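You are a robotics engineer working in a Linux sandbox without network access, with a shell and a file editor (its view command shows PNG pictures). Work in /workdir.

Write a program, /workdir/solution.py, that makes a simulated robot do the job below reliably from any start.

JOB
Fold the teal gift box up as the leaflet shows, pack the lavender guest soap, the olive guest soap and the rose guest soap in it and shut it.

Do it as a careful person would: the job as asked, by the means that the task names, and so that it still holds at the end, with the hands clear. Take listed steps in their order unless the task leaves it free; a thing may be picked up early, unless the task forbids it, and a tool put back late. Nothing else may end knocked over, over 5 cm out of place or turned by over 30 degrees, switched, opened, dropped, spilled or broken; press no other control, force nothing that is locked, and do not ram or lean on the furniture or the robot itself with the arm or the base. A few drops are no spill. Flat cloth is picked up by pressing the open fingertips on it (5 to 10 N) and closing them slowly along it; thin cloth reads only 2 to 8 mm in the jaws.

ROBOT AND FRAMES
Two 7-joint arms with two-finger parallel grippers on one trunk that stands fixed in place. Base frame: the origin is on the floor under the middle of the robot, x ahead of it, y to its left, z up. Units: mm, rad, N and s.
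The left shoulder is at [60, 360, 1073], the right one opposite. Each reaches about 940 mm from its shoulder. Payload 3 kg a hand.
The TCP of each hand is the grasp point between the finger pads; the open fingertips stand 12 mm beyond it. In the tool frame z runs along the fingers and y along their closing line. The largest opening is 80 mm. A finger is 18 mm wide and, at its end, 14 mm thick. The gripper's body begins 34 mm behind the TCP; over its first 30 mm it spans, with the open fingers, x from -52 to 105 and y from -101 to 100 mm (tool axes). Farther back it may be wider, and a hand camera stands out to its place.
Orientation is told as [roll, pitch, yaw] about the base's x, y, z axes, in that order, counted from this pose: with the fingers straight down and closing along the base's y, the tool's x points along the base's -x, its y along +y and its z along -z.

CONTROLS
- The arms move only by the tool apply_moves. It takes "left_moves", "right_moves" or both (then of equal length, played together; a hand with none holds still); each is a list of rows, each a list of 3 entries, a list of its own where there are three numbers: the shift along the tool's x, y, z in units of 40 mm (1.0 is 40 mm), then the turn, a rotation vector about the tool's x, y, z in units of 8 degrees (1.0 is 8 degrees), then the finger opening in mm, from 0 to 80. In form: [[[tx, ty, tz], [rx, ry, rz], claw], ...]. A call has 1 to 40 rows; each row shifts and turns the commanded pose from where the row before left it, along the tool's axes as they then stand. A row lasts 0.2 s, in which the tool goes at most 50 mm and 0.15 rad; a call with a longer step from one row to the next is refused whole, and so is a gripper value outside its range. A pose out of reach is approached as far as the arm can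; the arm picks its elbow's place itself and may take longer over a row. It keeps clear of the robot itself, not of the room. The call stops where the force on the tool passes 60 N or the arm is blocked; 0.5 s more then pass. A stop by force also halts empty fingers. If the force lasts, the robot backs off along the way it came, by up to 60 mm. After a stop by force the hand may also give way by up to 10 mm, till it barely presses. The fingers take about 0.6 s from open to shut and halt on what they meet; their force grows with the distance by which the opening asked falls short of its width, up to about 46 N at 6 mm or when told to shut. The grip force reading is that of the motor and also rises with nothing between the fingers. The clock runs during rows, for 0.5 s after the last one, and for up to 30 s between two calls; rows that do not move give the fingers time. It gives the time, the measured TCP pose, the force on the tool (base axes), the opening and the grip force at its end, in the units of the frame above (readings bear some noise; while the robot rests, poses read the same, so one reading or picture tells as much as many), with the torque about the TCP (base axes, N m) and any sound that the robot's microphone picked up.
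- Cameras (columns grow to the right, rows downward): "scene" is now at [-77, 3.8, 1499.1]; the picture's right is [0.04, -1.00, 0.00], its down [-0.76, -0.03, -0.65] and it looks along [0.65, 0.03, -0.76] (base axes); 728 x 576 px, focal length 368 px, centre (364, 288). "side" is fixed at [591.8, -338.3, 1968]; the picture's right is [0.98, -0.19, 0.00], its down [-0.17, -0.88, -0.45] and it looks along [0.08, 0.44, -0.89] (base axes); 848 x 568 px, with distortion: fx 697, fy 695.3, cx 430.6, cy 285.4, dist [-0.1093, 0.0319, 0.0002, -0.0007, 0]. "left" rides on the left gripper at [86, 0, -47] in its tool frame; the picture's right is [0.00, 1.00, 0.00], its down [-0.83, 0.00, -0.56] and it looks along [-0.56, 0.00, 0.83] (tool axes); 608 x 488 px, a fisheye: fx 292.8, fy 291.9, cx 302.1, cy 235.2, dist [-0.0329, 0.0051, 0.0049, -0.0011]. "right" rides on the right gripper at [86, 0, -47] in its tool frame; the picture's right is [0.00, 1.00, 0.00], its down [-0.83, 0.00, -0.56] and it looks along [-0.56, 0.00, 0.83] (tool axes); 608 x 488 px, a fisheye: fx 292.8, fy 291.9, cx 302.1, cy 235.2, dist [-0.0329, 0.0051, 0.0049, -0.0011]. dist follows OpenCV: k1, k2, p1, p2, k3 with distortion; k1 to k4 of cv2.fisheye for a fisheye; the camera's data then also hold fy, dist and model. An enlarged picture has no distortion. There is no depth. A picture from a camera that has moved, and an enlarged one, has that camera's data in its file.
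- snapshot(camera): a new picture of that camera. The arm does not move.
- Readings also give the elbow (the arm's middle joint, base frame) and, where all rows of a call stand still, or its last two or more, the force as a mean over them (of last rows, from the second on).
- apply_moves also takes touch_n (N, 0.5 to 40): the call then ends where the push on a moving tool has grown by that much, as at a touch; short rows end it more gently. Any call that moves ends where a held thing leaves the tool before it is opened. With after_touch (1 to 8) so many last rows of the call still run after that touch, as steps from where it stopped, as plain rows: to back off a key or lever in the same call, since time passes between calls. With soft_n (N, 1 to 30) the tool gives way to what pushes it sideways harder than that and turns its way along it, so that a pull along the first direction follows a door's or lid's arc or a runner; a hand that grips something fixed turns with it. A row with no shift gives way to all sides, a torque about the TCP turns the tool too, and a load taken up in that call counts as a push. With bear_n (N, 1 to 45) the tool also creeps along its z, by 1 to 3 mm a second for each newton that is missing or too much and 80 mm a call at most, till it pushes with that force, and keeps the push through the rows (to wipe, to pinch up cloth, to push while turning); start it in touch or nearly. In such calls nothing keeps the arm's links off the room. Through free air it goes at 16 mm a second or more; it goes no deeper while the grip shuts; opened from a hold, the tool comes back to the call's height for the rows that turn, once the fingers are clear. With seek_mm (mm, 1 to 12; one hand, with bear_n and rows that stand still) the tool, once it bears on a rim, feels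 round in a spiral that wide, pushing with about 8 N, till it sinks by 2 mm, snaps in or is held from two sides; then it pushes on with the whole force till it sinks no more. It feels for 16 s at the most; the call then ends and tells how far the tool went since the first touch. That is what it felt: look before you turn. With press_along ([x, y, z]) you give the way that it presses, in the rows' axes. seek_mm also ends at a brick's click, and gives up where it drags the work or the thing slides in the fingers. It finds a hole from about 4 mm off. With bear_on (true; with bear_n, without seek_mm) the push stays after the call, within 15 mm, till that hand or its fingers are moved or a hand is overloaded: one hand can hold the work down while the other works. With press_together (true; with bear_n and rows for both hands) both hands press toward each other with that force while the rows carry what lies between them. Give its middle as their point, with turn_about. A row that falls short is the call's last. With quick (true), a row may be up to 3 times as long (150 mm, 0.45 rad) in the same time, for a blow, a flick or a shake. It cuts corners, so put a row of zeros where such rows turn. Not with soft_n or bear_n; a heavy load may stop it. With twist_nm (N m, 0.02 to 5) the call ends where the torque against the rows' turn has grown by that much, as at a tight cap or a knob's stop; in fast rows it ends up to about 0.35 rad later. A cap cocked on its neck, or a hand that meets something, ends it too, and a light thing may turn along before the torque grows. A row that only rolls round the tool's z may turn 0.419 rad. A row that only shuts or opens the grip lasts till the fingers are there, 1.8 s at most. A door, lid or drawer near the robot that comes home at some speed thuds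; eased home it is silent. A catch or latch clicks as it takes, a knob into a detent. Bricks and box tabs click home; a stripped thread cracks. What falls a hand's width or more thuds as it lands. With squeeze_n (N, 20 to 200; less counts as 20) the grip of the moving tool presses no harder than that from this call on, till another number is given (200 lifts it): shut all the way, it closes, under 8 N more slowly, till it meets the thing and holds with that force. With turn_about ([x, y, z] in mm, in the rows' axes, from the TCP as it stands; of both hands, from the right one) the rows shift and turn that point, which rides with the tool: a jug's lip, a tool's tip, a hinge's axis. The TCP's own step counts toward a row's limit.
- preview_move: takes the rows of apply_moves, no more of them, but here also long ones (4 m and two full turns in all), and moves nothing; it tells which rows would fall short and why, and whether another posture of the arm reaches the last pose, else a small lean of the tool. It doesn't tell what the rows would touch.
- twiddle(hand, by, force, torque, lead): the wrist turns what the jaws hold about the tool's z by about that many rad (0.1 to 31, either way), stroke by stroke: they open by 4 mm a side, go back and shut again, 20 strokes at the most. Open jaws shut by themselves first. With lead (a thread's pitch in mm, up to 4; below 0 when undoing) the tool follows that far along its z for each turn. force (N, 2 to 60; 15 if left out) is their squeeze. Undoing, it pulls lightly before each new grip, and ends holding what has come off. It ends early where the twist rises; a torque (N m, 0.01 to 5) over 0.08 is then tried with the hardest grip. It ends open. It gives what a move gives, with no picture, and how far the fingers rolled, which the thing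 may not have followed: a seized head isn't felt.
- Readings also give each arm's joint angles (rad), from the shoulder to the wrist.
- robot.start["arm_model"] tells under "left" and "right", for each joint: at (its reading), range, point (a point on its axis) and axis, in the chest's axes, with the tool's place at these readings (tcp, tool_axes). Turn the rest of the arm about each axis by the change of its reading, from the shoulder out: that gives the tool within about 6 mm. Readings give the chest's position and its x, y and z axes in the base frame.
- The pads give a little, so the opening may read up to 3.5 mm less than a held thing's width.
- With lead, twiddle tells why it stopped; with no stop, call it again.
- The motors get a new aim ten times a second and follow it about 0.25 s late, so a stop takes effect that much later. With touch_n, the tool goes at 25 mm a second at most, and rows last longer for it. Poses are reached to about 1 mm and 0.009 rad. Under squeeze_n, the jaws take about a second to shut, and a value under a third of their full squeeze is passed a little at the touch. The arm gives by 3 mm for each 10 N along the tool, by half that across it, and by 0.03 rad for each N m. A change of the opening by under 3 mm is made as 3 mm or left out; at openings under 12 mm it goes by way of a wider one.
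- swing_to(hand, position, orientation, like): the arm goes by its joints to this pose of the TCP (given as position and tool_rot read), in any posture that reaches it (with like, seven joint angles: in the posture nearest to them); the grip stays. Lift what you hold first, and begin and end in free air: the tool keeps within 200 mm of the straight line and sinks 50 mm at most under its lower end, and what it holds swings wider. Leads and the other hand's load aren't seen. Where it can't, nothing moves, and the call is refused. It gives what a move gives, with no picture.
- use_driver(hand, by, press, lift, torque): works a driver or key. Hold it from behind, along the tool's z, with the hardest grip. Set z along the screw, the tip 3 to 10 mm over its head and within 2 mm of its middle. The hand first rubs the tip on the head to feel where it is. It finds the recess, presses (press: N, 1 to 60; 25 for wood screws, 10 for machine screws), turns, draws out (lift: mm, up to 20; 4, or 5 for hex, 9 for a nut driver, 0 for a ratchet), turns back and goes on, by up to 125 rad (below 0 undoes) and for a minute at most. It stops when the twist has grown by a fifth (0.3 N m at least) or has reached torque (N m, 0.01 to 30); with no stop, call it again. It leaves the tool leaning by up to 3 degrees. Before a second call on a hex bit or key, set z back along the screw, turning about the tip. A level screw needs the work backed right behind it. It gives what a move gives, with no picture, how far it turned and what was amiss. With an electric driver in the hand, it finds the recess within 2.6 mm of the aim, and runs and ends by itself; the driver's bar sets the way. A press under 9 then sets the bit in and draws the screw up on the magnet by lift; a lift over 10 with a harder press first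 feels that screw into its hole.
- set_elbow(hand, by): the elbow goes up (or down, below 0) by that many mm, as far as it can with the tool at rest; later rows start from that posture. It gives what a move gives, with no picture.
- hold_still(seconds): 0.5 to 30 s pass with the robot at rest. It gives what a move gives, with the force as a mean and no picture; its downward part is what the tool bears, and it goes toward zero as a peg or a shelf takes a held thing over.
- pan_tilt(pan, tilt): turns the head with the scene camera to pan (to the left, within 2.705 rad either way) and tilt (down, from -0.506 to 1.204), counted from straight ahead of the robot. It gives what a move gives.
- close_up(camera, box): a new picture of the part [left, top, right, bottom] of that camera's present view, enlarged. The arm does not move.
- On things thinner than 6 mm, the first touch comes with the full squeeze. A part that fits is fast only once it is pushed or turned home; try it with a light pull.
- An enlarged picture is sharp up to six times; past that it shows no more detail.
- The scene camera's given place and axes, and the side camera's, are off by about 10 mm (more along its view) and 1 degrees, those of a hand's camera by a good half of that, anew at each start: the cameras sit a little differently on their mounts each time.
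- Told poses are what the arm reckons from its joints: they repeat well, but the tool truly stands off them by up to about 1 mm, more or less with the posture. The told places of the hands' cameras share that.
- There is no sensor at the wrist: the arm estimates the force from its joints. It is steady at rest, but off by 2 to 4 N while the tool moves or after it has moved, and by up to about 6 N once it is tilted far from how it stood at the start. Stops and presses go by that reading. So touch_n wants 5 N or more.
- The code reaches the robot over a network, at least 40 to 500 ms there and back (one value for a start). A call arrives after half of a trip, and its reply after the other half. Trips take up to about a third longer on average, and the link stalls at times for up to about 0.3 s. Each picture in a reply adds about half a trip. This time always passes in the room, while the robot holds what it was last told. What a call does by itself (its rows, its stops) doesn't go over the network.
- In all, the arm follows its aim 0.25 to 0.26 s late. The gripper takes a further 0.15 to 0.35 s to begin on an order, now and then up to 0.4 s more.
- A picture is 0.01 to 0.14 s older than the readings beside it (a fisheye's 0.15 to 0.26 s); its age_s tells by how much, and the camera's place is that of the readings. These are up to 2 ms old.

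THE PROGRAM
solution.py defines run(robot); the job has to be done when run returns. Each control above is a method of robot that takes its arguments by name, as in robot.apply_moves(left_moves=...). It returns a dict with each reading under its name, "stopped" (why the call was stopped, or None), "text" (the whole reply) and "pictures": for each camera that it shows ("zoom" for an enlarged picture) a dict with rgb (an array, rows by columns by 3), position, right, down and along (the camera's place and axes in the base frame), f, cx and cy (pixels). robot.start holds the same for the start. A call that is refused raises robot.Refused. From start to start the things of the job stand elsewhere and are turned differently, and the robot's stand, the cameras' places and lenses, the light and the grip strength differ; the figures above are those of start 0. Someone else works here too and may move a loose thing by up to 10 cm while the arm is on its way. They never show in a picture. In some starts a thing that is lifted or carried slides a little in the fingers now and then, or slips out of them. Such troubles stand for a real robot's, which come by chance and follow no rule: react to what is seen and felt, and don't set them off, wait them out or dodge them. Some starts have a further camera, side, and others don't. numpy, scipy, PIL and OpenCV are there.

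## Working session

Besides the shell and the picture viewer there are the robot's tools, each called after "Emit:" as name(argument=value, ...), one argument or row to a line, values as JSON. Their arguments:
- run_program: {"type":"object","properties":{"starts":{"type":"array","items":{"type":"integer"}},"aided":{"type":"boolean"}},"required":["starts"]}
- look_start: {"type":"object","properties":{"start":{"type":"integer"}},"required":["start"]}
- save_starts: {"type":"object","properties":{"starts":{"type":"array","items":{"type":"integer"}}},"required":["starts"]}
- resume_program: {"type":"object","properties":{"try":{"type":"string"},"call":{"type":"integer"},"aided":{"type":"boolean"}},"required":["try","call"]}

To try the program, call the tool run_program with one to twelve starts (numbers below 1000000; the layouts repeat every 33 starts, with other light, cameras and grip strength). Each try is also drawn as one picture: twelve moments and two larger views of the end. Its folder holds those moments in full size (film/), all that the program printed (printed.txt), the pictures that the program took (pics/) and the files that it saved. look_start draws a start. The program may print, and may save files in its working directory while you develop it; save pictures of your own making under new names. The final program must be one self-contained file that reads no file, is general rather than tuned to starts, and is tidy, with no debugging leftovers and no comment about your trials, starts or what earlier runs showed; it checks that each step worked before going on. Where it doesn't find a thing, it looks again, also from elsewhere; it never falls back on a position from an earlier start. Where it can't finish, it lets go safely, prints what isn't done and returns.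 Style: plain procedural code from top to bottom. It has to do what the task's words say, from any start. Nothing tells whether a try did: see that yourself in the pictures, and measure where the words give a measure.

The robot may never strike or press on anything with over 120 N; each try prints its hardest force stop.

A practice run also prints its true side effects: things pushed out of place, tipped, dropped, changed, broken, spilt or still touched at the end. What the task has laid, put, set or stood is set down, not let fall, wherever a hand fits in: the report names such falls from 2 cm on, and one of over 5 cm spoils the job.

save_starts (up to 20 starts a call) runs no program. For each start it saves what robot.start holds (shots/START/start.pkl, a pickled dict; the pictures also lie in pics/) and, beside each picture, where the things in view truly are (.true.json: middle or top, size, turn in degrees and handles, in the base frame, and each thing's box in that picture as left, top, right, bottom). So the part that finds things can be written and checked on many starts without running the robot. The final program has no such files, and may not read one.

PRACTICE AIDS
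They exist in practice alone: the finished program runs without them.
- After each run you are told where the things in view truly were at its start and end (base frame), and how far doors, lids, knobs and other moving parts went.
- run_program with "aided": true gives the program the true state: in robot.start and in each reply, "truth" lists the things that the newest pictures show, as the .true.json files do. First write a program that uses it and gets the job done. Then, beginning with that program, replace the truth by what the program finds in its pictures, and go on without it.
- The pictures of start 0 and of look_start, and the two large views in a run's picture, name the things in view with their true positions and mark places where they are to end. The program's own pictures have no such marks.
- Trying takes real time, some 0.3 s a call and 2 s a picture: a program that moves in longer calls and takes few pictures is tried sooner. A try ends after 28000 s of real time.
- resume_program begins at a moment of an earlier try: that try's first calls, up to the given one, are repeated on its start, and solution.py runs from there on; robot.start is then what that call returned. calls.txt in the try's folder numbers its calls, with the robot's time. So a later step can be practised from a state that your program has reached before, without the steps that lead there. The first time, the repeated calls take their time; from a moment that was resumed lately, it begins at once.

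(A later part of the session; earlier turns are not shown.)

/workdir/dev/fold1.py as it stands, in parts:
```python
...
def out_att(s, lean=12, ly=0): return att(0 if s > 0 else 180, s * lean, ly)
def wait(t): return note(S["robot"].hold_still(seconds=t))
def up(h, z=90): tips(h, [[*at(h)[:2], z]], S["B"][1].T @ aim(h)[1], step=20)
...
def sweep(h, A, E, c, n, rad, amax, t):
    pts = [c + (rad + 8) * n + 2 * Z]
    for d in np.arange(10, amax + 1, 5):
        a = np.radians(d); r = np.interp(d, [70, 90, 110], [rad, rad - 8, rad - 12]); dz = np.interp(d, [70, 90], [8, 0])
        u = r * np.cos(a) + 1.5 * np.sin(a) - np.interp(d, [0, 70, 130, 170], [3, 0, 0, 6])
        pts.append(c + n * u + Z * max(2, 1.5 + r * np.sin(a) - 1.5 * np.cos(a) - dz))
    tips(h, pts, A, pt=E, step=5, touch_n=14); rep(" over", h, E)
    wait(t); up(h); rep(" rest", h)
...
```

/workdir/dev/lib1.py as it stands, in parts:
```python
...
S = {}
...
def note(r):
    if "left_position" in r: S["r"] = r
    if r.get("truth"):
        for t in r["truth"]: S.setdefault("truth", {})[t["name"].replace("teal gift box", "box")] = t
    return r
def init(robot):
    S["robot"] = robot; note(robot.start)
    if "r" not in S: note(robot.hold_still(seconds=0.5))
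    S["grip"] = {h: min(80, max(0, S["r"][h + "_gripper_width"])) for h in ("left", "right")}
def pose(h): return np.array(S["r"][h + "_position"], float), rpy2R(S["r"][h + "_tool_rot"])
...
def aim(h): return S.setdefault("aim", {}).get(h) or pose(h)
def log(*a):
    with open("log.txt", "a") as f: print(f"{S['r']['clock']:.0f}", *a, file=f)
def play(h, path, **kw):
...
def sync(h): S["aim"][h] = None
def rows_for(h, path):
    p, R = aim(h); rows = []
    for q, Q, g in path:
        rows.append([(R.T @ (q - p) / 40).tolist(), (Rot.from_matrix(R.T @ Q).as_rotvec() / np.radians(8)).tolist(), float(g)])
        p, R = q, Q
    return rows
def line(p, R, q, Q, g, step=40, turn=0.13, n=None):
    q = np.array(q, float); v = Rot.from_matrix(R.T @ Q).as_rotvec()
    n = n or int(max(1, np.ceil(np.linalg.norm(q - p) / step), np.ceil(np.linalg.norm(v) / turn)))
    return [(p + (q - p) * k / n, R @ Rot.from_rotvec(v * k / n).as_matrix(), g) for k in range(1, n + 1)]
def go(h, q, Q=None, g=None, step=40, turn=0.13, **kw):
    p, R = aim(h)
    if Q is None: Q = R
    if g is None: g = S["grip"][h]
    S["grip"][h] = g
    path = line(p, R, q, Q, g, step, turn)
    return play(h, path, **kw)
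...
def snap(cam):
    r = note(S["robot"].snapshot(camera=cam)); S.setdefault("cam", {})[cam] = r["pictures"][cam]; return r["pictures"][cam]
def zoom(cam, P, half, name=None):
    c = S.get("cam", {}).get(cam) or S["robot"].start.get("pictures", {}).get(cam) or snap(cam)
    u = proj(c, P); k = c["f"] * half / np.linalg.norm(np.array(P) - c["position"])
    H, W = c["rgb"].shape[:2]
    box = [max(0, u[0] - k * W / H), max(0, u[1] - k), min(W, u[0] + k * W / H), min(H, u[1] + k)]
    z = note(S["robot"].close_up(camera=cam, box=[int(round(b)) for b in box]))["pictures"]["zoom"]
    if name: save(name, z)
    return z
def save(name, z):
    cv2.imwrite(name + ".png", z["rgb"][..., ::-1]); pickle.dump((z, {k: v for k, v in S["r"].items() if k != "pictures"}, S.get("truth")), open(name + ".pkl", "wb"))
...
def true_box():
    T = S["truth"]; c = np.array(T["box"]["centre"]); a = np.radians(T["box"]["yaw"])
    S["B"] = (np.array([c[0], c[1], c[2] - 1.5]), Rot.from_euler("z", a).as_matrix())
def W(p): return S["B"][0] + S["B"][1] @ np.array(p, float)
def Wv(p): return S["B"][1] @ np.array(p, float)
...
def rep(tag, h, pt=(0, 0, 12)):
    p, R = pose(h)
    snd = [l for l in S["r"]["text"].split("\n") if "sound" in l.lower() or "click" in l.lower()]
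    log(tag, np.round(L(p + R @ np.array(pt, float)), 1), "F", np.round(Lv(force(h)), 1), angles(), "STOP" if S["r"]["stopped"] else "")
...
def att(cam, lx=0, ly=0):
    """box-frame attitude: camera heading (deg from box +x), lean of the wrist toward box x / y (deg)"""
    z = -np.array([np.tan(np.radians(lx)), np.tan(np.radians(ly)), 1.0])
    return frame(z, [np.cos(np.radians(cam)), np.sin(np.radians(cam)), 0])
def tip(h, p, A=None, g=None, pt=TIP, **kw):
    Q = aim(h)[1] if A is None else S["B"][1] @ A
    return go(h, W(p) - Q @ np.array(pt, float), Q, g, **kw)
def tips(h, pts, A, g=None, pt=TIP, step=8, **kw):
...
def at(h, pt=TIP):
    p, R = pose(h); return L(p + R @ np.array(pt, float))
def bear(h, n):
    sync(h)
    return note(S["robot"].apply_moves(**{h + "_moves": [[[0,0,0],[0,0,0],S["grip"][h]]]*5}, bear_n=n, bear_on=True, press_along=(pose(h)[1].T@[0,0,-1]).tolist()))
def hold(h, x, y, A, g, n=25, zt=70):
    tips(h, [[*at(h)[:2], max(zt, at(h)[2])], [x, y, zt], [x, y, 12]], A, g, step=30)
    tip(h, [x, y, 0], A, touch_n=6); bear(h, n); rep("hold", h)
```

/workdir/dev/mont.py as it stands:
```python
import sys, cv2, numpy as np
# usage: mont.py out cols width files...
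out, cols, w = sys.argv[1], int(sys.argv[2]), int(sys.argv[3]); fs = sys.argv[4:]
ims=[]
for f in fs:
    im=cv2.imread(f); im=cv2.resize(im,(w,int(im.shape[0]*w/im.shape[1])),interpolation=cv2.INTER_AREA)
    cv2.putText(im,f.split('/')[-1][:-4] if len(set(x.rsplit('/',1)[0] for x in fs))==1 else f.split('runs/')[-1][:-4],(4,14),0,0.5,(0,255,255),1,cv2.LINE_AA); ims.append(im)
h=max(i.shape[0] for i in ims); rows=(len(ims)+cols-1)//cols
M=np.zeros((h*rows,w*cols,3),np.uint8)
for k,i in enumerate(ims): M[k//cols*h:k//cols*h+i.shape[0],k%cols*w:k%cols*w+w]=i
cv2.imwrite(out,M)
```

```bash
cd /workdir; cat runs/026_start3/log.txt; ls runs/026_start3 runs/002_start0 pics; python3 - <<'E'
import json
d=json.load(open('shots/3/pics/000_scene.true.json'))
print(json.dumps(d,indent=0)[:6000])
E
```

```text
549 hold [-23.5 -48.3  55. ] F [-6.4  0.7 15.3] LS=89 RS=89 LBE=88 RBE=91 FW=90 WT=84 IW=95 BW=39 LID=-0 LW=99 FL=99 box=[521, 29, 750] 0 t0 
552 pre [ 20.2 205.   71.6] F [ 0.5  0.4 -0.5] RW=98 
562 lid 130 [ 20.    9.7 113.4] F [-2.3 -0.2  2.2] BW=90 LID=40 
565 lid 145 [20.  -1.  96.7] F [-0.4  0.8  2.3] LID=54 
567 lid 155 [20.2 -6.6 87.4] F [-3.7  6.5  9.2] FW=89 BW=91 LID=62 
568 lid 160 [20.3 -7.2 86.9] F [-7.1 12.9 20.7] RBE=93 
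569 lid 165 [20.4 -7.8 86.7] F [-0.1 -1.7  1.1] RBE=92 FW=90 BW=90 LID=63 FL=102 STOP
571 lid 170 [ 19.4 -14.8  65.9] F [0.1 1.1 2.2] LID=80 FL=108 
575   short [-2.4  0.5 -5.1]
575 free [ 19.5 -15.   65.6] F [ 0.8 -0.8  2.1] LFE=90 FW=89 FL=102 
576 lid 175 [ 20.1 -16.2  60.8] F [-0.6 -1.   2.1] LID=85 box=[522, 28, 750] 0 t0 
577 lid 180 [ 20.1 -16.5  55.2] F [-0.4 -0.7  2.8] LID=90 
579 pressed [ 20.2 -16.6  51.3] F [-4.5  2.8 15.4] RS=90 BW=91 LID=93 
579 None
587   short [-0.8 -0.4 -6.4]
587 up [ 19.1 -16.4  61.5] F [ 0.2 -0.2 -0.7] BW=89 LID=85 box=[521, 27, 750] 0 t0 
589 up [ 20.3 -15.7  75.5] F [-1.1 -1.2 -0.9] LBE=89 RBE=89 BW=86 LID=76 box=[522, 22, 750] -1 t0 
590 up [ 20.7 -15.4  89.8] F [-0.8 -0.3 -0.9] BW=84 LID=67 box=[522, 15, 750] 0 t0 
593 up [ 20.2 -15.1 159.7] F [-0.9 -0.4 -0.5] LBE=88 BW=52 LID=56 box=[522, -29, 750] 0 t0 
pics:
a.png
b.png
m0.png
m12.png
m18.png
m6.png

runs/002_start0:
calls.txt
film
film.png
pics
printed.txt
solution.py

runs/026_start3:
calls.txt
film
film.png
log.txt
pics
printed.txt
solution.py
z1.pkl
z1.png
z2.pkl
z2.png
z3.pkl
z3.png
{
"time_s": 0.0,
"things": [
{
"name": "teal gift box",
"centre": [
502.0,
-53.0,
750.0
],
"size": [
193.0,
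123.0,
3.0
],
"yaw": -85.0,
"tilt": 0,
"foot_top_z": [
748.0,
751.0
],
"box": [
270,
280,
344,
332
]
},
{
"name": "lavender guest soap",
"centre": [
589.0,
-343.0,
769.0
],
"size": [
60.0,
36.0,
21.0
],
"yaw": 93.0,
"tilt": 0,
"foot_top_z": [
758.0,
779.0
],
"box": [
375,
249,
395,
264
]
},
{
"name": "teal gift box inside",
"top": [
504.0,
-53.0,
751.0
],
"size": [
166.0,
86.0
],
"yaw": -85.0
},
{
"name": "olive guest soap",
"centre": [
517.0,
-342.0,
769.0
],
"size": [
60.0,
36.0,
21.0
],
"yaw": 90.0,
"tilt": 0,
"foot_top_z": [
758.0,
779.0
],
"box": [
383,
264,
404,
280
]
},
{
"name": "rose guest soap",
"centre": [
445.0,
-341.0,
769.0
],
"size": [
60.0,
36.0,
21.0
],
"yaw": 87.0,
"tilt": 0,
"foot_top_z": [
758.0,
779.0
],
"box": [
392,
281,
414,
296
]
},
{
"name": "soap drying board",
"centre": [
517.0,
-342.0,
753.0
],
"size": [
130.0,
200.0,
10.0
],
"yaw": 90.0,
"tilt": 0,
"foot_top_z": [
748.0,
758.0
],
"box": [
364,
249,
425,
305
]
},
{
"name": "hand towel",
"centre": [
384.0,
-671.0,
1181.0
],
"corners": [
[
502.0,
-711.0,
1292.0
],
[
506.0,
-691.0,
1227.0
],
[
273.0,
-633.0,
1064.0
],
[
259.0,
-642.0,
1129.0
]
],
"top_z": 1305.0,
"own_corners": [
[
267.0,
-643.0,
1053.0
],
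[
495.0,
-712.0,
1055.0
],
[
499.0,
-689.0,
1063.0
],
[
273.0,
-633.0,
1064.0
]
],
"lies_open": 0.06,
"box": [
524,
134,
592,
230
]
},
{
"name": "teal gift box front wall",
"centre": [
417.0,
-60.0,
750.0
],
"moves": "turns",
"axis": [
-0.08,
1.0,
0.0
],
"pivot": [
441.0,
-58.0,
750.0
],
"now": -0.0,
"shut_open": [
90.0,
0.0
],
"box": [
280,
308,
351,
346
]
},
{
"name": "teal gift box wall top",
"centre": [
389.0,
-62.0,
750.0
],
"moves": "turns",
"axis": [
-0.08,
1.0,
0.0
],
"pivot": [
393.0,
-62.0,
750.0
],
"now": -0.0,
"shut_open": [
90.0,
0.0
],
"box": [
286,
321,
350,
347
]
},
{
"name": "teal gift box left side",
"centre": [
493.0,
67.0,
750.0
],
"moves": "turns",
"axis": [
1.0,
0.08,
0.0
],
"pivot": [
494.0,
43.0,
750.0
],
"now": 0.0,
"shut_open": [
90.0,
0.0
],
"box": [
254,
300,
280,
337
]
},
{
"name": "teal gift box back wall",
"centre": [
588.0,
-46.0,
750.0
],
"moves": "turns",
"axis": [
0.08,
-1.0,
0.0
],
"pivot": [
564.0,
-48.0,
750.0
],
"now": -0.0,
"shut_open": [
90.0,
0.0
],
"box": [
266,
270,
329,
300
]
},
{
"name": "teal gift box left front ear",
"centre": [
405.0,
60.0,
750.0
],
"handles": [
[
383.0,
49.0,
750.0
]
],
"moves": "turns",
"axis": [
-0.08,
1.0,
0.0
],
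"pivot": [
434.0,
63.0,
750.0
],
"now": -0.0,
"shut_open": [
90.0,
0.0
],
"box": [
263,
331,
284,
353
]
},
{
"name": "teal gift box inner wall",
"centre": [
363.0,
-64.0,
750.0
],
"handles": [
[
347.0,
-65.0,
750.0
]
],
"moves": "turns",
"axis": [
-0.08,
1.0,
0.0
],
"pivot": [
386.0,
-62.0,
750.0
],
"now": -0.0,
"shut_open": [
90.0,
0.0
],
"box": [
286,
323,
355,
361
]
},
{
"name": "teal gift box left back ear",
"centre": [
577.0,
74.0,
750.0
],
"handles": [
[
599.0,
66.0,
750.0
]
],
"moves": "turns",
"axis": [
0.08,
-1.0,
0.0
],
"pivot": [
550.0,
73.0,
750.0
],
"now": 0.0,
"shut_open": [
90.0,
0.0
],
"box": [
252,
288,
269,
305
]
},
{
"name": "teal gift box right side",
"centre": [
512.0,
-173.0,
750.0
],
"moves": "turns",
"axis": [
-1.0,
-0.08,
0.0
],
"pivot": [
510.0,
-149.0,
750.0
],
"now": 0.0,
"shut_open": [
90.0,
0.0
],
"box": [
330,
275,
358,
307
]
},
{
"name": "teal gift box right front ear",
"centre": [
425.0,
-180.0,
750.0
],
"handles": [
[
402.0,
-178.0,
750.0
]
],
"moves": "turns",
"axis": [
-0.08,
1.0,
0.0
],
"pivot": [
454.0,
-178.0,
750.0
],
"now": -0.0,
"shut_open": [
90.0,
0.0
],
"box": [
345,
302,
363,
323
]
}
]
}
```

View /workdir/start0/pics/000_scene.png

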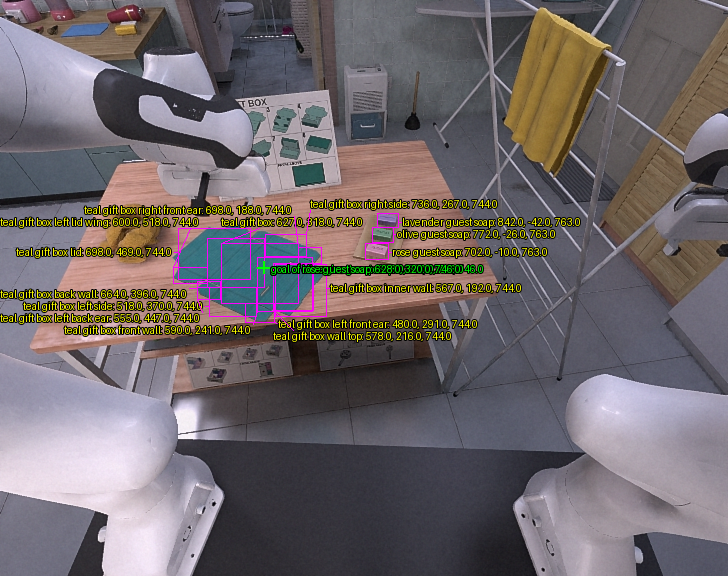

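```bash
cd /workdir; ls runs/003_start0 runs/003_start0/pics runs/002_start0/pics; python3 - <<'E'
import json,glob
seen={}
for f in glob.glob('shots/*/pics/*.true.json'):
    d=json.load(open(f))
    for t in d['things']:
        if 'lid' in t['name'] and t['name'] not in seen:
            seen[t['name']]=1; print(f,json.dumps(t))
            b=[x for x in d['things'] if x['name']=='teal gift box']; print('   ',b)
E
cat runs/026_start3/printed.txt | head -50
```

```text
runs/002_start0/pics:
000_left.json
000_left.png
000_right.json
000_right.png
000_scene.json
000_scene.png
000_side.json
000_side.png
001_zoom.json
001_zoom.png
002_zoom.json
002_zoom.png
003_zoom.json
003_zoom.png
005_zoom.json
005_zoom.png
006_zoom.json
006_zoom.png
008_zoom.json
008_zoom.png
009_zoom.json
009_zoom.png

runs/003_start0:
calls.txt
film
film.png
ga.pkl
ga.png
gb.pkl
gb.png
gc.pkl
gc.png
gd.pkl
gd.png
ha.pkl
ha.png
hb.pkl
hb.png
hc.pkl
hc.png
hd.pkl
hd.png
pics
printed.txt
solution.py
top.pkl
top.png
topz.pkl
topz.png

runs/003_start0/pics:
000_left.json
000_left.png
000_right.json
000_right.png
000_scene.json
000_scene.png
000_side.json
000_side.png
002_left.json
002_left.png
003_zoom.json
003_zoom.png
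011_zoom.json
011_zoom.png
012_zoom.json
012_zoom.png
015_zoom.json
015_zoom.png
016_zoom.json
016_zoom.png
021_zoom.json
021_zoom.png
022_zoom.json
022_zoom.png
026_zoom.json
026_zoom.png
027_zoom.json
027_zoom.png
shots/8/pics/000_side.true.json {"name": "teal gift box left lid wing", "centre": [587.0, 378.0, 751.0], "handles": [[573.0, 390.0, 751.0]], "moves": "turns", "axis": [0.07, 1.0, 0.0], "pivot": [604.0, 374.0, 751.0], "now": 0.0, "shut_open": [90.0, 0.0], "box": [217, 386, 272, 410]}
    [{'name': 'teal gift box', 'centre': [684.0, 201.0, 751.0], 'size': [193.0, 123.0, 3.0], 'yaw': -4.0, 'tilt': 0, 'foot_top_z': [749.0, 752.0], 'box': [302, 282, 373, 391]}]
shots/8/pics/000_side.true.json {"name": "teal gift box lid", "centre": [696.0, 367.0, 751.0], "moves": "turns", "axis": [1.0, -0.07, 0.0], "pivot": [692.0, 311.0, 751.0], "now": -0.0, "shut_open": [90.0, 0.0], "box": [212, 285, 279, 388]}
    [{'name': 'teal gift box', 'centre': [684.0, 201.0, 751.0], 'size': [193.0, 123.0, 3.0], 'yaw': -4.0, 'tilt': 0, 'foot_top_z': [749.0, 752.0], 'box': [302, 282, 373, 391]}]
shots/5/pics/000_side.true.json {"name": "teal gift box lid flap", "centre": [598.0, 198.0, 742.0], "handles": [[594.0, 210.0, 742.0]], "moves": "turns", "axis": [0.94, 0.34, 0.0], "pivot": [605.0, 180.0, 742.0], "now": 0.0, "shut_open": [90.0, 0.0], "box": [334, 168, 385, 233]}
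    [{'name': 'teal gift box', 'centre': [680.0, -30.0, 742.0], 'size': [193.0, 123.0, 3.0], 'yaw': 20.0, 'tilt': 0, 'foot_top_z': [740.0, 743.0], 'box': [401, 203, 490, 301]}]
shots/5/pics/000_side.true.json {"name": "teal gift box right lid wing", "centre": [726.0, 167.0, 742.0], "handles": [[736.0, 182.0, 742.0]], "moves": "turns", "axis": [0.34, -0.94, 0.0], "pivot": [710.0, 158.0, 742.0], "now": 0.0, "shut_open": [90.0, 0.0], "box": [390, 162, 425, 193]}
    [{'name': 'teal gift box', 'centre': [680.0, -30.0, 742.0], 'size': [193.0, 123.0, 3.0], 'yaw': 20.0, 'tilt': 0, 'foot_top_z': [740.0, 743.0], 'box': [401, 203, 490, 301]}]
```

```bash
cd /workdir; python3 dev/mont.py pics/a.png 2 800 runs/002_start0/pics/001_zoom.png runs/002_start0/pics/002_zoom.png runs/002_start0/pics/005_zoom.png runs/003_start0/topz.png
```

```text
(no output)
```

View /workdir/pics/a.png

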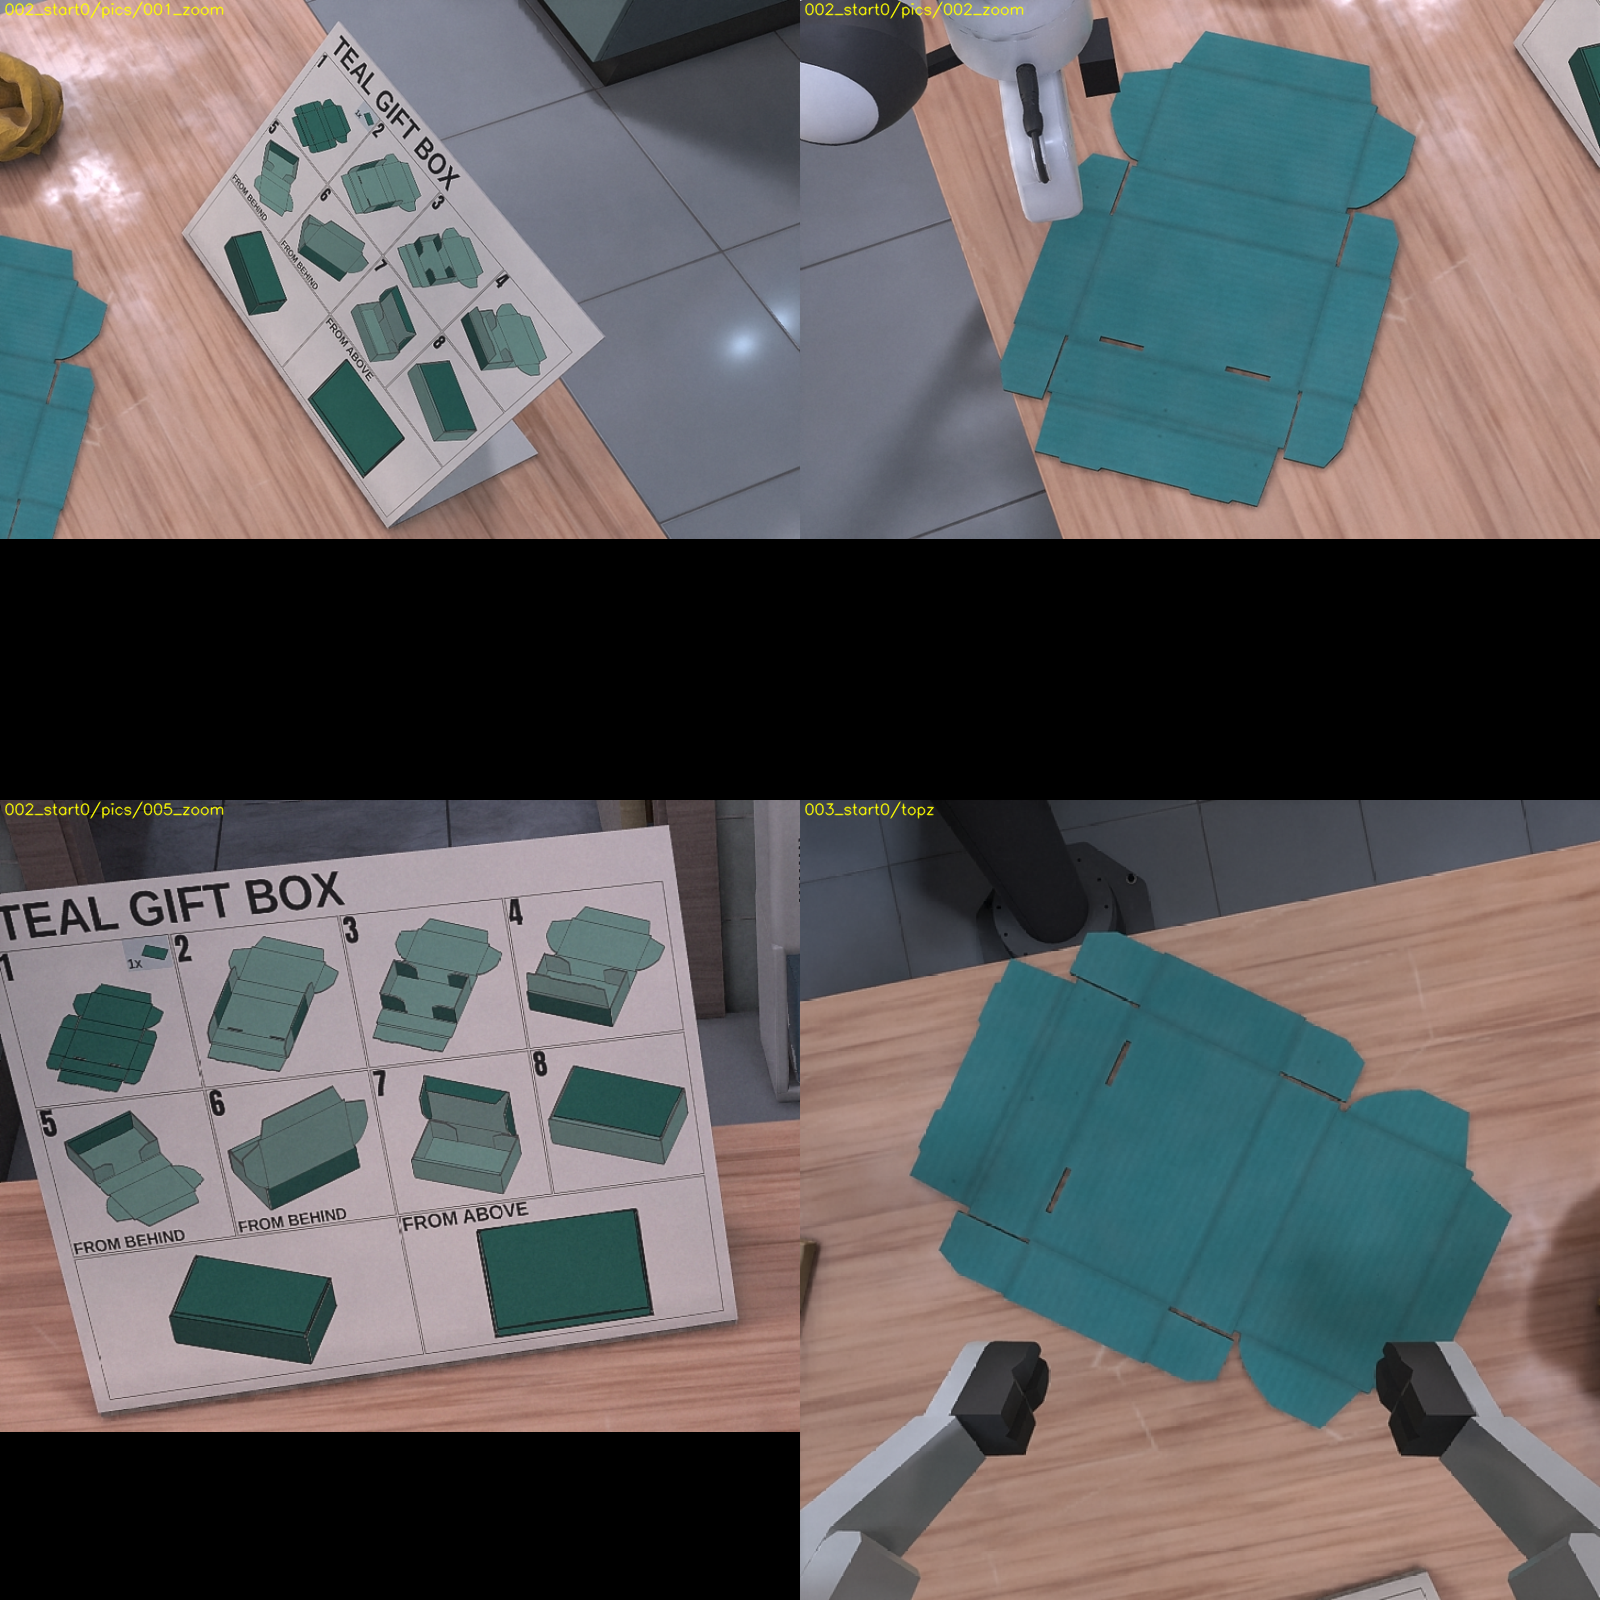

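```bash
cd /workdir/dev; cat > two.py <<'E'
def carry(h, frames, **kw):
    p, R = aim(h); c0, B0 = S["B"]; lp, lR = B0.T @ (p - c0), B0.T @ R
    r = play(h, [(c + B @ lp, B @ lR, S["grip"][h]) for c, B in frames], **kw); S["B"] = frames[-1]; return r
def slide(h, xy, yaw):
    c0, B0 = S["B"]
    return carry(h, [(c, B) for c, B, _ in line(c0, B0, [*xy, c0[2]], Rot.from_euler("z", yaw, degrees=True).as_matrix(), 0, 15, 0.08)])
def tilt(h, deg):
    c0, B0 = S["B"]; k = np.array([0, 61.7, 1.5]); fr = []
    for a in np.linspace(0, deg, int(abs(deg) / 4) + 2)[1:]:
        B = B0 @ Rot.from_euler("x", -a, degrees=True).as_matrix(); fr.append((c0 + B0 @ k - B @ k, B))
    return carry(h, fr)
def place(p, A, g, pt):
    Q = S["B"][1] @ A; return W(p) - Q @ np.array(pt, float), Q, g
def both(paths, **kw):
    r = note(S["robot"].apply_moves(**{h + "_moves": rows_for(h, p) for h, p in paths.items()}, **kw))
    for h, p in paths.items(): S["aim"][h] = None if r["stopped"] else p[-1][:2]; S["grip"][h] = p[-1][2]
    if r["stopped"] or r.get("heard"): log(r["stopped"], r.get("heard"))
    return r
E
cat > e16.py <<'E'
def run(robot):
    init(robot); snap("scene"); true_box()
    hold("left", -12, 143, out_att(-1, 8), 36, 30, 100)
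    A = att(0, 8); E = (0, -13 * np.sign(A[1, 1]), 12)
    tips("right", [[60, 275, 100]], A, 0, E, step=30); snap("right")
    sweep("right", A, E, np.array([60, 222.7, 0]), np.array([0, 1., 0]), 40, 120, 1)
    up("left"); tip("right", [250, 50, 150]); true_box(); h = "left"; A = att(180)
    tips(h, [[0, -58, 100], [0, -58, 30]], A, 40, step=25); tips(h, [[0, -58, 30]], A, 0)
    slide(h, (520, 30), 0); rep("slid", h)
    tilt(h, 92); wait(3); tilt(h, -92); rep("back", h)
    tips(h, [at(h)], A, 40); up(h); tip(h, [0, -58, 200]); tip(h, [0, 300, 200], att(180, 0, 38), 0); save("z1", snap("scene")); rep("end", h)
E
cat lib1.py fold1.py two.py e16.py > ../solution.py
```

```text
(no output)
```

Emit:
resume_program(
  try="021_start3",
  call=174,
  aided=true,
)

```text
start 3: the program ran to its end; ended at 528 s after 23 calls; force stops 0; side effects: none; picture: runs/027_start3/film.png
truly, at the start (base frame, mm): teal gift box middle [502.0, -53.0, 750.0], turned -85.0 degrees; lavender guest soap middle [589.0, -343.0, 769.0], turned 93.0 degrees; teal gift box inside top [504.0, -53.0, 751.0], turned -85.0 degrees; olive guest soap middle [517.0, -342.0, 769.0], turned 90.0 degrees; rose guest soap middle [445.0, -341.0, 769.0], turned 87.0 degrees; soap drying board middle [517.0, -342.0, 753.0], turned 90.0 degrees; hand towel middle [384.0, -671.0, 1181.0], its own corners [[267.0, -643.0, 1053.0], [495.0, -712.0, 1055.0], [499.0, -689.0, 1063.0], [273.0, -633.0, 1064.0]], 6% lying open; teal gift box front wall middle [417.0, -60.0, 750.0], turned to -0.0 degrees (shut 90.0, open 0.0); teal gift box wall top middle [389.0, -62.0, 750.0], turned to -0.0 degrees (shut 90.0, open 0.0); teal gift box left side middle [493.0, 67.0, 750.0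], turned to 0.0 degrees (shut 90.0, open 0.0); teal gift box back wall middle [588.0, -46.0, 750.0], turned to -0.0 degrees (shut 90.0, open 0.0); teal gift box left front ear middle [405.0, 60.0, 750.0], turned to -0.0 degrees (shut 90.0, open 0.0); teal gift box inner wall middle [363.0, -64.0, 750.0], turned to -0.0 degrees (shut 90.0, open 0.0); teal gift box left back ear middle [577.0, 74.0, 750.0], turned to 0.0 degrees (shut 90.0, open 0.0); teal gift box right side middle [512.0, -173.0, 750.0], turned to 0.0 degrees (shut 90.0, open 0.0); teal gift box right front ear middle [425.0, -180.0, 750.0], turned to -0.0 degrees (shut 90.0, open 0.0)
truly, at the end (base frame, mm): teal gift box middle [520.0, 30.0, 750.0], turned 0.0 degrees; lavender guest soap middle [589.0, -343.0, 769.0], turned 93.0 degrees; teal gift box inside top [520.0, 32.0, 751.0], turned 0.0 degrees; olive guest soap middle [517.0, -342.0, 769.0], turned 90.0 degrees; rose guest soap middle [445.0, -341.0, 769.0], turned 87.0 degrees; teal gift box lid flap middle [521.0, 208.0, 874.0], turned to 65.7 degrees (shut 90.0, open 0.0); soap drying board middle [517.0, -342.0, 753.0], turned 90.0 degrees; teal gift box lid middle [521.0, 171.0, 818.0], turned to -0.2 degrees (shut 90.0, open 0.0); teal gift box left lid wing middle [431.0, 162.0, 833.0], turned to 98.8 degrees (shut 90.0, open 0.0); teal gift box right lid wing middle [610.0, 162.0, 833.0], turned to 98.1 degrees (shut 90.0, open 0.0); teal gift box wall top middle [520.0, -28.0, 798.0], turned to 84.1 degrees (shut 90.0, open 0.0); teal gift box front wall middle [520.0, -31.0, 774.0], turned to 89.4 degrees (shut 90.0, open 0.0); teal gift box inner wall middle [520.0, -24.0, 775.0], turned to 95.0 degrees (shut 90.0, open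 0.0); teal gift box back wall middle [521.0, 110.0, 766.0], turned to 41.1 degrees (shut 90.0, open 0.0); teal gift box left back ear middle [451.0, 90.0, 774.0], turned to 88.1 degrees (shut 90.0, open 0.0); teal gift box right back ear middle [590.0, 88.0, 774.0], turned to 90.8 degrees (shut 90.0, open 0.0)
truly, parts that move: teal gift box front wall turns from 90 (shut) to 0 (open) degrees: -0 at the start, -0 to 90.5 on the way, 89.4 at the end; teal gift box wall top turns from 90 (shut) to 0 (open) degrees: -0 at the start, -0 to 86.5 on the way, 84.1 at the end; teal gift box left side turns from 90 (shut) to 0 (open) degrees: 0 at the start, 0 to 89.1 on the way, 89.1 at the end; teal gift box back wall turns from 90 (shut) to 0 (open) degrees: -0 at the start, -0.1 to 90.4 on the way, 41.1 at the end; teal gift box left front ear turns from 90 (shut) to 0 (open) degrees: -0 at the start, -0 to -0 on the way, -0 at the end; teal gift box inner wall turns from 90 (shut) to 0 (open) degrees: -0 at the start, -0 to 95.3 on the way, 95 at the end; teal gift box left back ear turns from 90 (shut) to 0 (open) degrees: 0 at the start, 0 to 89.9 on the way, 88.1 at the end; teal gift box right side turns from 90 (shut) to 0 (open) degrees: 0 at the start, 0 to 89.1 on the way, 89.1 at the end
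```

```bash
cd /workdir; d=$(ls -d runs/* | tail -1); echo $d; cat $d/log.txt; tail -2 $d/calls.txt
```

```text
runs/027_start3
469 hold [-12.3 143.8   4.1] F [ -4.9 -10.7  31.1] LS=89 RS=89 LBE=89 RBE=91 IW=93 BW=-0 LID=0 LW=99 RW=98 FL=42 box=[473, -1, 750] -94 t0 
485  over [ 59.4 209.3  27.8] F [-2.8  0.7  5.3] WT=86 FL=120 
489  rest [ 58.4 220.7  88.6] F [-1.9 -2.4 -0.9] FL=66 
491   short [  0.5  -0.6 -13.9]
504 slid [ -0.9 -57.5  30.3] F [ 0.  -1.5  0.4] FW=90 IW=94 box=[520, 31, 750] 0 t0 
520 back [  0.1 -58.7  31.7] F [-0.2  0.9  3.3] LBE=88 WT=85 IW=95 BW=41 LID=-0 box=[521, 30, 750] 0 t0 
528 end [ -0.  299.6 200.2] F [-0.5 -0.9 -0.4] FW=89 WT=84 box=[520, 30, 750] 0 t0 
196 527.5 s apply_moves
197 528.0 s snapshot
```

```bash
cd /workdir/dev; cat > e17.py <<'E'
def run(robot):
    init(robot); snap("scene"); true_box()
    h = "right"; B = att(270, 0, -33); F = (-8.7, 0, 12)
    tips(h, [[0, -100, 150], [0, -58.5, 62]], B, 50, F, step=30); tip(h, [0, -58.5, 40], B, pt=F, touch_n=6, step=2); bear(h, 15); rep("hold", h, F)
    h = "left"; A = att(180, 0, 38)
    def u(d): return np.array([0, np.cos(np.radians(d)), np.sin(np.radians(d))])
    H = np.array([0, 61.7, 49.5])
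    def P(d):
        g = np.interp(d, [70, 110], [0, 80])
        p = H - 48 * Z + np.interp(d, [40, 75], [155, 128]) * u(d) if d <= 90 else H + 80 * u(d)
        return place(p + 1.5 * u(d - 90), A, g, (0, -g / 2 - 13, 12))
    go(h, *P(33)); rep("pre", h)
    play(h, [P(d) for d in range(36, 91, 3)], touch_n=15); rep("bw", h)
    play(h, [P(d) for d in range(95, 151, 5)], touch_n=15); rep("lid", h); zoom("scene", W([0, 0, 70]), 130, "z1")
    def Q(d, f, off=1.5): return H + 113 * u(d) + 21 * u(d + f) + off * u(d + f - 90)
    sync("right"); p = at("right", F)
    tips("right", [p + [0, -3, 8], p + [0, -26, 36], Q(150, 60, 14)], B, pt=F); rep("clear", "right", F); tips("right", [Q(150, 60, 6)], B, pt=F)
    both({"left": [P(d) for d in np.linspace(150, 152, 12)], "right": [place(Q(d, f), B, 50, F) for d, f in zip(np.linspace(150, 152, 12), np.linspace(60, 112, 12))]}); rep("folded", "right", F); rep("l", h)
    zoom("scene", W([0, 0, 70]), 130, "z2"); snap("right")
    both({"left": [P(d) for d in np.linspace(153, 163, 8)], "right": [place(Q(d, f), B, 50, F) for d, f in zip(np.linspace(153, 163, 8), np.linspace(112, 112, 8))]}); rep("in", "right", F); rep("l", h)
    tips("right", [at("right", F) + [0, -60, 30], [0, -200, 120]], B, pt=F, step=20); rep("free", h)
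    for d in (170, 175, 180, 183): play(h, [P(d)], touch_n=15); rep(d, h); log(S["r"].get("heard"))
    wait(3)
    p, R = pose(h); sync(h)
    for z in (6, 15, 80): go(h, p + Wv([0, z / 2, z])); rep("up", h)
    wait(20); snap("scene"); rep("end", h); zoom("scene", W([0, 0, 40]), 100, "z3")
E
cat lib1.py fold1.py two.py e17.py > ../solution.py
```

```text
(no output)
```

Emit:
resume_program(
  try="027_start3",
  call=197,
  aided=true,
)

```text
start 3: the program ran to its end; ended at 600 s after 26 calls; force stops 0; side effects: none; picture: runs/028_start3/film.png
truly, at the start (base frame, mm): teal gift box middle [502.0, -53.0, 750.0], turned -85.0 degrees; lavender guest soap middle [589.0, -343.0, 769.0], turned 93.0 degrees; teal gift box inside top [504.0, -53.0, 751.0], turned -85.0 degrees; olive guest soap middle [517.0, -342.0, 769.0], turned 90.0 degrees; rose guest soap middle [445.0, -341.0, 769.0], turned 87.0 degrees; soap drying board middle [517.0, -342.0, 753.0], turned 90.0 degrees; hand towel middle [384.0, -671.0, 1181.0], its own corners [[267.0, -643.0, 1053.0], [495.0, -712.0, 1055.0], [499.0, -689.0, 1063.0], [273.0, -633.0, 1064.0]], 6% lying open; teal gift box front wall middle [417.0, -60.0, 750.0], turned to -0.0 degrees (shut 90.0, open 0.0); teal gift box wall top middle [389.0, -62.0, 750.0], turned to -0.0 degrees (shut 90.0, open 0.0); teal gift box left side middle [493.0, 67.0, 750.0], turned to 0.0 degrees (shut 90.0, open 0.0); teal gift box back wall middle [588.0, -46.0, 750.0], turned to -0.0 degrees (shut 90.0, open 0.0); teal gift box left front ear middle [405.0, 60.0, 750.0], turned to -0.0 degrees (shut 90.0, open 0.0); teal gift box inner wall middle [363.0, -64.0, 750.0], turned to -0.0 degrees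 (shut 90.0, open 0.0); teal gift box left back ear middle [577.0, 74.0, 750.0], turned to 0.0 degrees (shut 90.0, open 0.0); teal gift box right side middle [512.0, -173.0, 750.0], turned to 0.0 degrees (shut 90.0, open 0.0); teal gift box right front ear middle [425.0, -180.0, 750.0], turned to -0.0 degrees (shut 90.0, open 0.0)
truly, at the end (base frame, mm): teal gift box middle [520.0, 22.0, 750.0], turned 0.0 degrees; lavender guest soap middle [589.0, -343.0, 769.0], turned 93.0 degrees; teal gift box inside top [520.0, 24.0, 751.0], turned 0.0 degrees; olive guest soap middle [517.0, -342.0, 769.0], turned 90.0 degrees; rose guest soap middle [445.0, -341.0, 769.0], turned 87.0 degrees; teal gift box back wall middle [520.0, 85.0, 774.0], turned to 87.0 degrees (shut 90.0, open 0.0); teal gift box lid middle [520.0, 30.0, 803.0], turned to 88.1 degrees (shut 90.0, open 0.0); teal gift box left back ear middle [450.0, 81.0, 774.0], turned to 89.3 degrees (shut 90.0, open 0.0); teal gift box right back ear middle [590.0, 81.0, 774.0], turned to 89.4 degrees (shut 90.0, open 0.0); teal gift box left lid wing middle [431.0, 26.0, 785.0], turned to 98.3 degrees (shut 90.0, open 0.0); teal gift box right lid wing middle [610.0, 26.0, 785.0], turned to 97.7 degrees (shut 90.0, open 0.0); teal gift box lid flap middle [520.0, -28.0, 788.0], turned to 90.5 degrees (shut 90.0, open 0.0); teal gift box wall top middle [520.0, -36.0, 798.0], turned to 84.0 degrees (shut 90.0, open 0.0); teal gift box left side middle [423.0, 22.0, 774.0], turned to 89.1 degrees (shut 90.0, open 0.0); teal gift box right side middle [617.0, 22.0, 774.0], turned to 89.1 degrees (shut 90.0, open 0.0); teal gift box inner wall middle [520.0, -32.0, 775.0], turned to 95.1 degrees (shut 90.0,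 open 0.0)
truly, parts that move: teal gift box front wall turns from 90 (shut) to 0 (open) degrees: -0 at the start, -0 to 90.5 on the way, 89.4 at the end; teal gift box wall top turns from 90 (shut) to 0 (open) degrees: -0 at the start, -0 to 86.5 on the way, 84 at the end; teal gift box left side turns from 90 (shut) to 0 (open) degrees: 0 at the start, 0 to 89.1 on the way, 89.1 at the end; teal gift box back wall turns from 90 (shut) to 0 (open) degrees: -0 at the start, -0.1 to 90.5 on the way, 87 at the end; teal gift box left front ear turns from 90 (shut) to 0 (open) degrees: -0 at the start, -0 to 89.6 on the way, 89.6 at the end; teal gift box inner wall turns from 90 (shut) to 0 (open) degrees: -0 at the start, -0 to 95.3 on the way, 95.1 at the end; teal gift box left back ear turns from 90 (shut) to 0 (open) degrees: 0 at the start, 0 to 90.1 on the way, 89.3 at the end; teal gift box right side turns from 90 (shut) to 0 (open) degrees: 0 at the start, 0 to 89.1 on the way, 89.1 at the end
```

```bash
cd /workdir; d=$(ls -d runs/* | tail -1); echo $d; cat $d/log.txt; tail -1 $d/calls.txt; python3 dev/mont.py pics/a.png 3 500 $d/z1.png $d/z2.png $d/z3.png
```

```text
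runs/028_start3
537 hold [  1.3 -58.7  52.3] F [-4.5 -0.6 15.4] LS=89 RS=89 LBE=88 RBE=91 FW=89 WT=84 IW=95 BW=41 LID=-0 RW=98 FL=66 box=[520, 31, 750] 0 t0 
539 pre [ -0.6 202.9  76.2] F [ 0.3  0.8 -2.6] LW=99 
545 bw [ -0.2  89.4 109.1] F [ 1.2  1.4 -0.2] LBE=89 BW=87 LID=5 
549 lid [-0.3 35.7 58.2] F [1.4 1.3 1.1] LBE=90 BW=90 LID=61 
553   short [-0.8 -0.  -5. ]
553 clear [ -0.8 -61.4 102.6] F [-2.9  1.9  0.4] LFE=90 LID=60 box=[520, 30, 750] 0 t0 
557 folded [ -0.2 -43.1  81.7] F [-2.5 -2.1  2.9] BW=89 LID=66 FL=101 box=[521, 32, 750] 0 t0 
557 l [ 0.2 34.4 55.7] F [ 0.3  4.2 -0.9]  
561 in [ -0.5 -47.   61.3] F [-3.3 -2.5  0.7] BW=90 LID=72 FL=110 box=[522, 30, 750] 0 t0 
561 l [ 1.8 30.7 47. ] F [-1.3  9.5 13.1]  
564 free [-0.  27.3 42.1] F [ 0.3  0.6 -0.3] LBE=89 BW=86 LID=80 FL=94 box=[520, 24, 750] 0 t0 
565 170 [-0.  25.3 33.8] F [0.4 2.2 5.5] RBE=89 BW=87 LID=87 LW=98 FL=91 box=[520, 23, 750] 0 t0 
565 None
567 175 [-0.2 25.4 33.6] F [-3.3  2.8  4.4] LID=88 FL=90 STOP
567 None
568 180 [-0.6 26.  33.1] F [-3.7  2.   5. ] box=[520, 22, 750] 0 t0 STOP
568 None
570 183 [-0.8 26.8 33.3] F [-3.9  3.   5.8]  STOP
570 None
575 up [ 0.3 27.9 38.7] F [ 0.4 -0.8 -1.4]  
576 up [-2.  33.3 48.7] F [ 0.3 -0.8 -1.3]  
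578 up [ -2.1  66.1 113.5] F [ 1.   0.4 -1.4]  
599 end [ -2.   66.  113.9] F [ 1.4  0.5 -1.6]  
223 599.9 s close_up
```

View /workdir/pics/a.png

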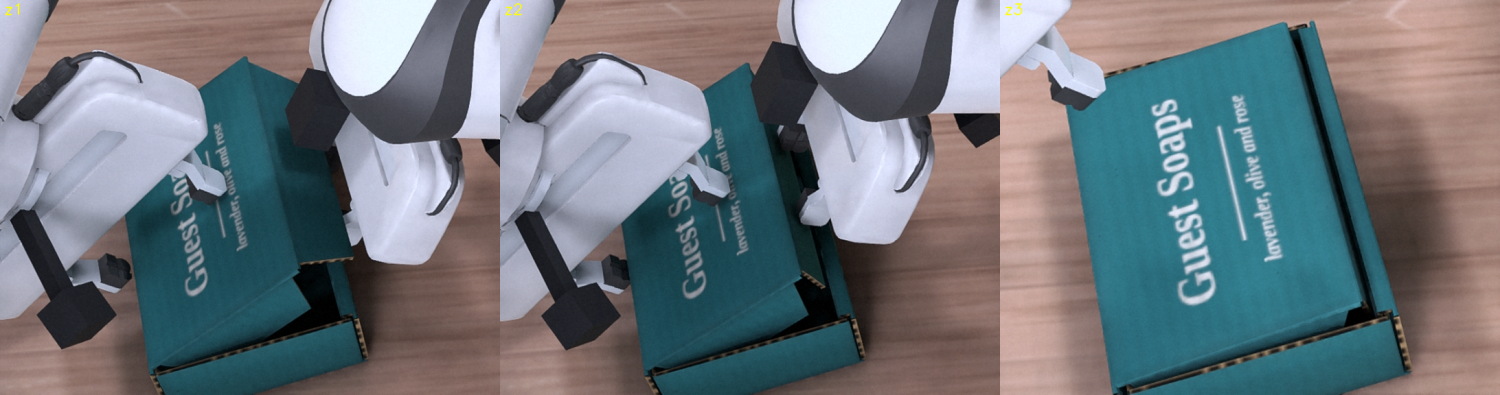

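```bash
cd /workdir/dev; cat > e18.py <<'E'
def run(robot):
    init(robot); snap("scene"); true_box()
    h = "left"; A = att(270)
    tips(h, [[0, -30, 120], [0, -35, 66]], A, 60, step=30)
    for z in (56, 53, 51, 49, 47, 45):
        tips(h, [[0, -35, z]], A, touch_n=15); rep(z, h); log(S["r"].get("heard"))
    wait(3); rep("held", h)
    tips(h, [[0, -35, 70]], A); rep("up", h); tips(h, [[0, 200, 150]], A, step=30)
    wait(20); snap("scene"); rep("end", h); zoom("scene", W([0, 0, 40]), 100, "z3")
E
cat lib1.py fold1.py two.py e18.py > ../solution.py
```

```text
(no output)
```

Emit:
resume_program(
  try="028_start3",
  call=223,
  aided=true,
)

```text
start 3: the program ran to its end; ended at 643 s after 14 calls; force stops 0; side effects: none; picture: runs/029_start3/film.png
truly, at the start (base frame, mm): teal gift box middle [502.0, -53.0, 750.0], turned -85.0 degrees; lavender guest soap middle [589.0, -343.0, 769.0], turned 93.0 degrees; teal gift box inside top [504.0, -53.0, 751.0], turned -85.0 degrees; olive guest soap middle [517.0, -342.0, 769.0], turned 90.0 degrees; rose guest soap middle [445.0, -341.0, 769.0], turned 87.0 degrees; soap drying board middle [517.0, -342.0, 753.0], turned 90.0 degrees; hand towel middle [384.0, -671.0, 1181.0], its own corners [[267.0, -643.0, 1053.0], [495.0, -712.0, 1055.0], [499.0, -689.0, 1063.0], [273.0, -633.0, 1064.0]], 6% lying open; teal gift box front wall middle [417.0, -60.0, 750.0], turned to -0.0 degrees (shut 90.0, open 0.0); teal gift box wall top middle [389.0, -62.0, 750.0], turned to -0.0 degrees (shut 90.0, open 0.0); teal gift box left side middle [493.0, 67.0, 750.0], turned to 0.0 degrees (shut 90.0, open 0.0); teal gift box back wall middle [588.0, -46.0, 750.0], turned to -0.0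 degrees (shut 90.0, open 0.0); teal gift box left front ear middle [405.0, 60.0, 750.0], turned to -0.0 degrees (shut 90.0, open 0.0); teal gift box inner wall middle [363.0, -64.0, 750.0], turned to -0.0 degrees (shut 90.0, open 0.0); teal gift box left back ear middle [577.0, 74.0, 750.0], turned to 0.0 degrees (shut 90.0, open 0.0); teal gift box right side middle [512.0, -173.0, 750.0], turned to 0.0 degrees (shut 90.0, open 0.0); teal gift box right front ear middle [425.0, -180.0, 750.0], turned to -0.0 degrees (shut 90.0, open 0.0)
truly, at the end (base frame, mm): teal gift box middle [520.0, 23.0, 750.0], turned 0.0 degrees; lavender guest soap middle [589.0, -343.0, 769.0], turned 93.0 degrees; teal gift box inside top [520.0, 25.0, 751.0], turned 0.0 degrees; olive guest soap middle [517.0, -342.0, 769.0], turned 90.0 degrees; rose guest soap middle [445.0, -341.0, 769.0], turned 87.0 degrees; teal gift box wall top middle [520.0, -36.0, 798.0], turned to 84.0 degrees (shut 90.0, open 0.0); teal gift box front wall middle [520.0, -39.0, 774.0], turned to 89.4 degrees (shut 90.0, open 0.0); teal gift box inner wall middle [520.0, -32.0, 775.0], turned to 95.1 degrees (shut 90.0, open 0.0); teal gift box lid flap middle [520.0, -27.0, 772.0], turned to 84.0 degrees (shut 90.0, open 0.0); teal gift box left front ear middle [453.0, -35.0, 774.0], turned to 89.6 degrees (shut 90.0, open 0.0); teal gift box back wall middle [520.0, 85.0, 774.0], turned to 87.6 degrees (shut 90.0, open 0.0); soap drying board middle [517.0, -342.0, 753.0], turned 90.0 degrees; teal gift box left back ear middle [451.0, 81.0, 774.0], turned to 89.6 degrees (shut 90.0, open 0.0); teal gift box right back ear middle [590.0, 81.0, 774.0], turned to 89.6 degrees (shut 90.0, open 0.0);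 teal gift box lid middle [520.0, 30.0, 795.0], turned to 95.6 degrees (shut 90.0, open 0.0); teal gift box right side middle [617.0, 23.0, 774.0], turned to 89.8 degrees (shut 90.0, open 0.0)
truly, parts that move: teal gift box front wall turns from 90 (shut) to 0 (open) degrees: -0 at the start, -0 to 89.4 on the way, 89.4 at the end; teal gift box wall top turns from 90 (shut) to 0 (open) degrees: -0 at the start, -0 to 84.1 on the way, 84 at the end; teal gift box left side turns from 90 (shut) to 0 (open) degrees: 0 at the start, 0 to 89.8 on the way, 89.8 at the end; teal gift box back wall turns from 90 (shut) to 0 (open) degrees: -0 at the start, -0 to 90.5 on the way, 87.6 at the end; teal gift box left front ear turns from 90 (shut) to 0 (open) degrees: -0 at the start, -0 to 89.6 on the way, 89.6 at the end; teal gift box inner wall turns from 90 (shut) to 0 (open) degrees: -0 at the start, -0 to 95.1 on the way, 95.1 at the end; teal gift box left back ear turns from 90 (shut) to 0 (open) degrees: 0 at the start, 0 to 90.1 on the way, 89.6 at the end; teal gift box right side turns from 90 (shut) to 0 (open) degrees: 0 at the start, 0 to 89.8 on the way, 89.8 at the end
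```

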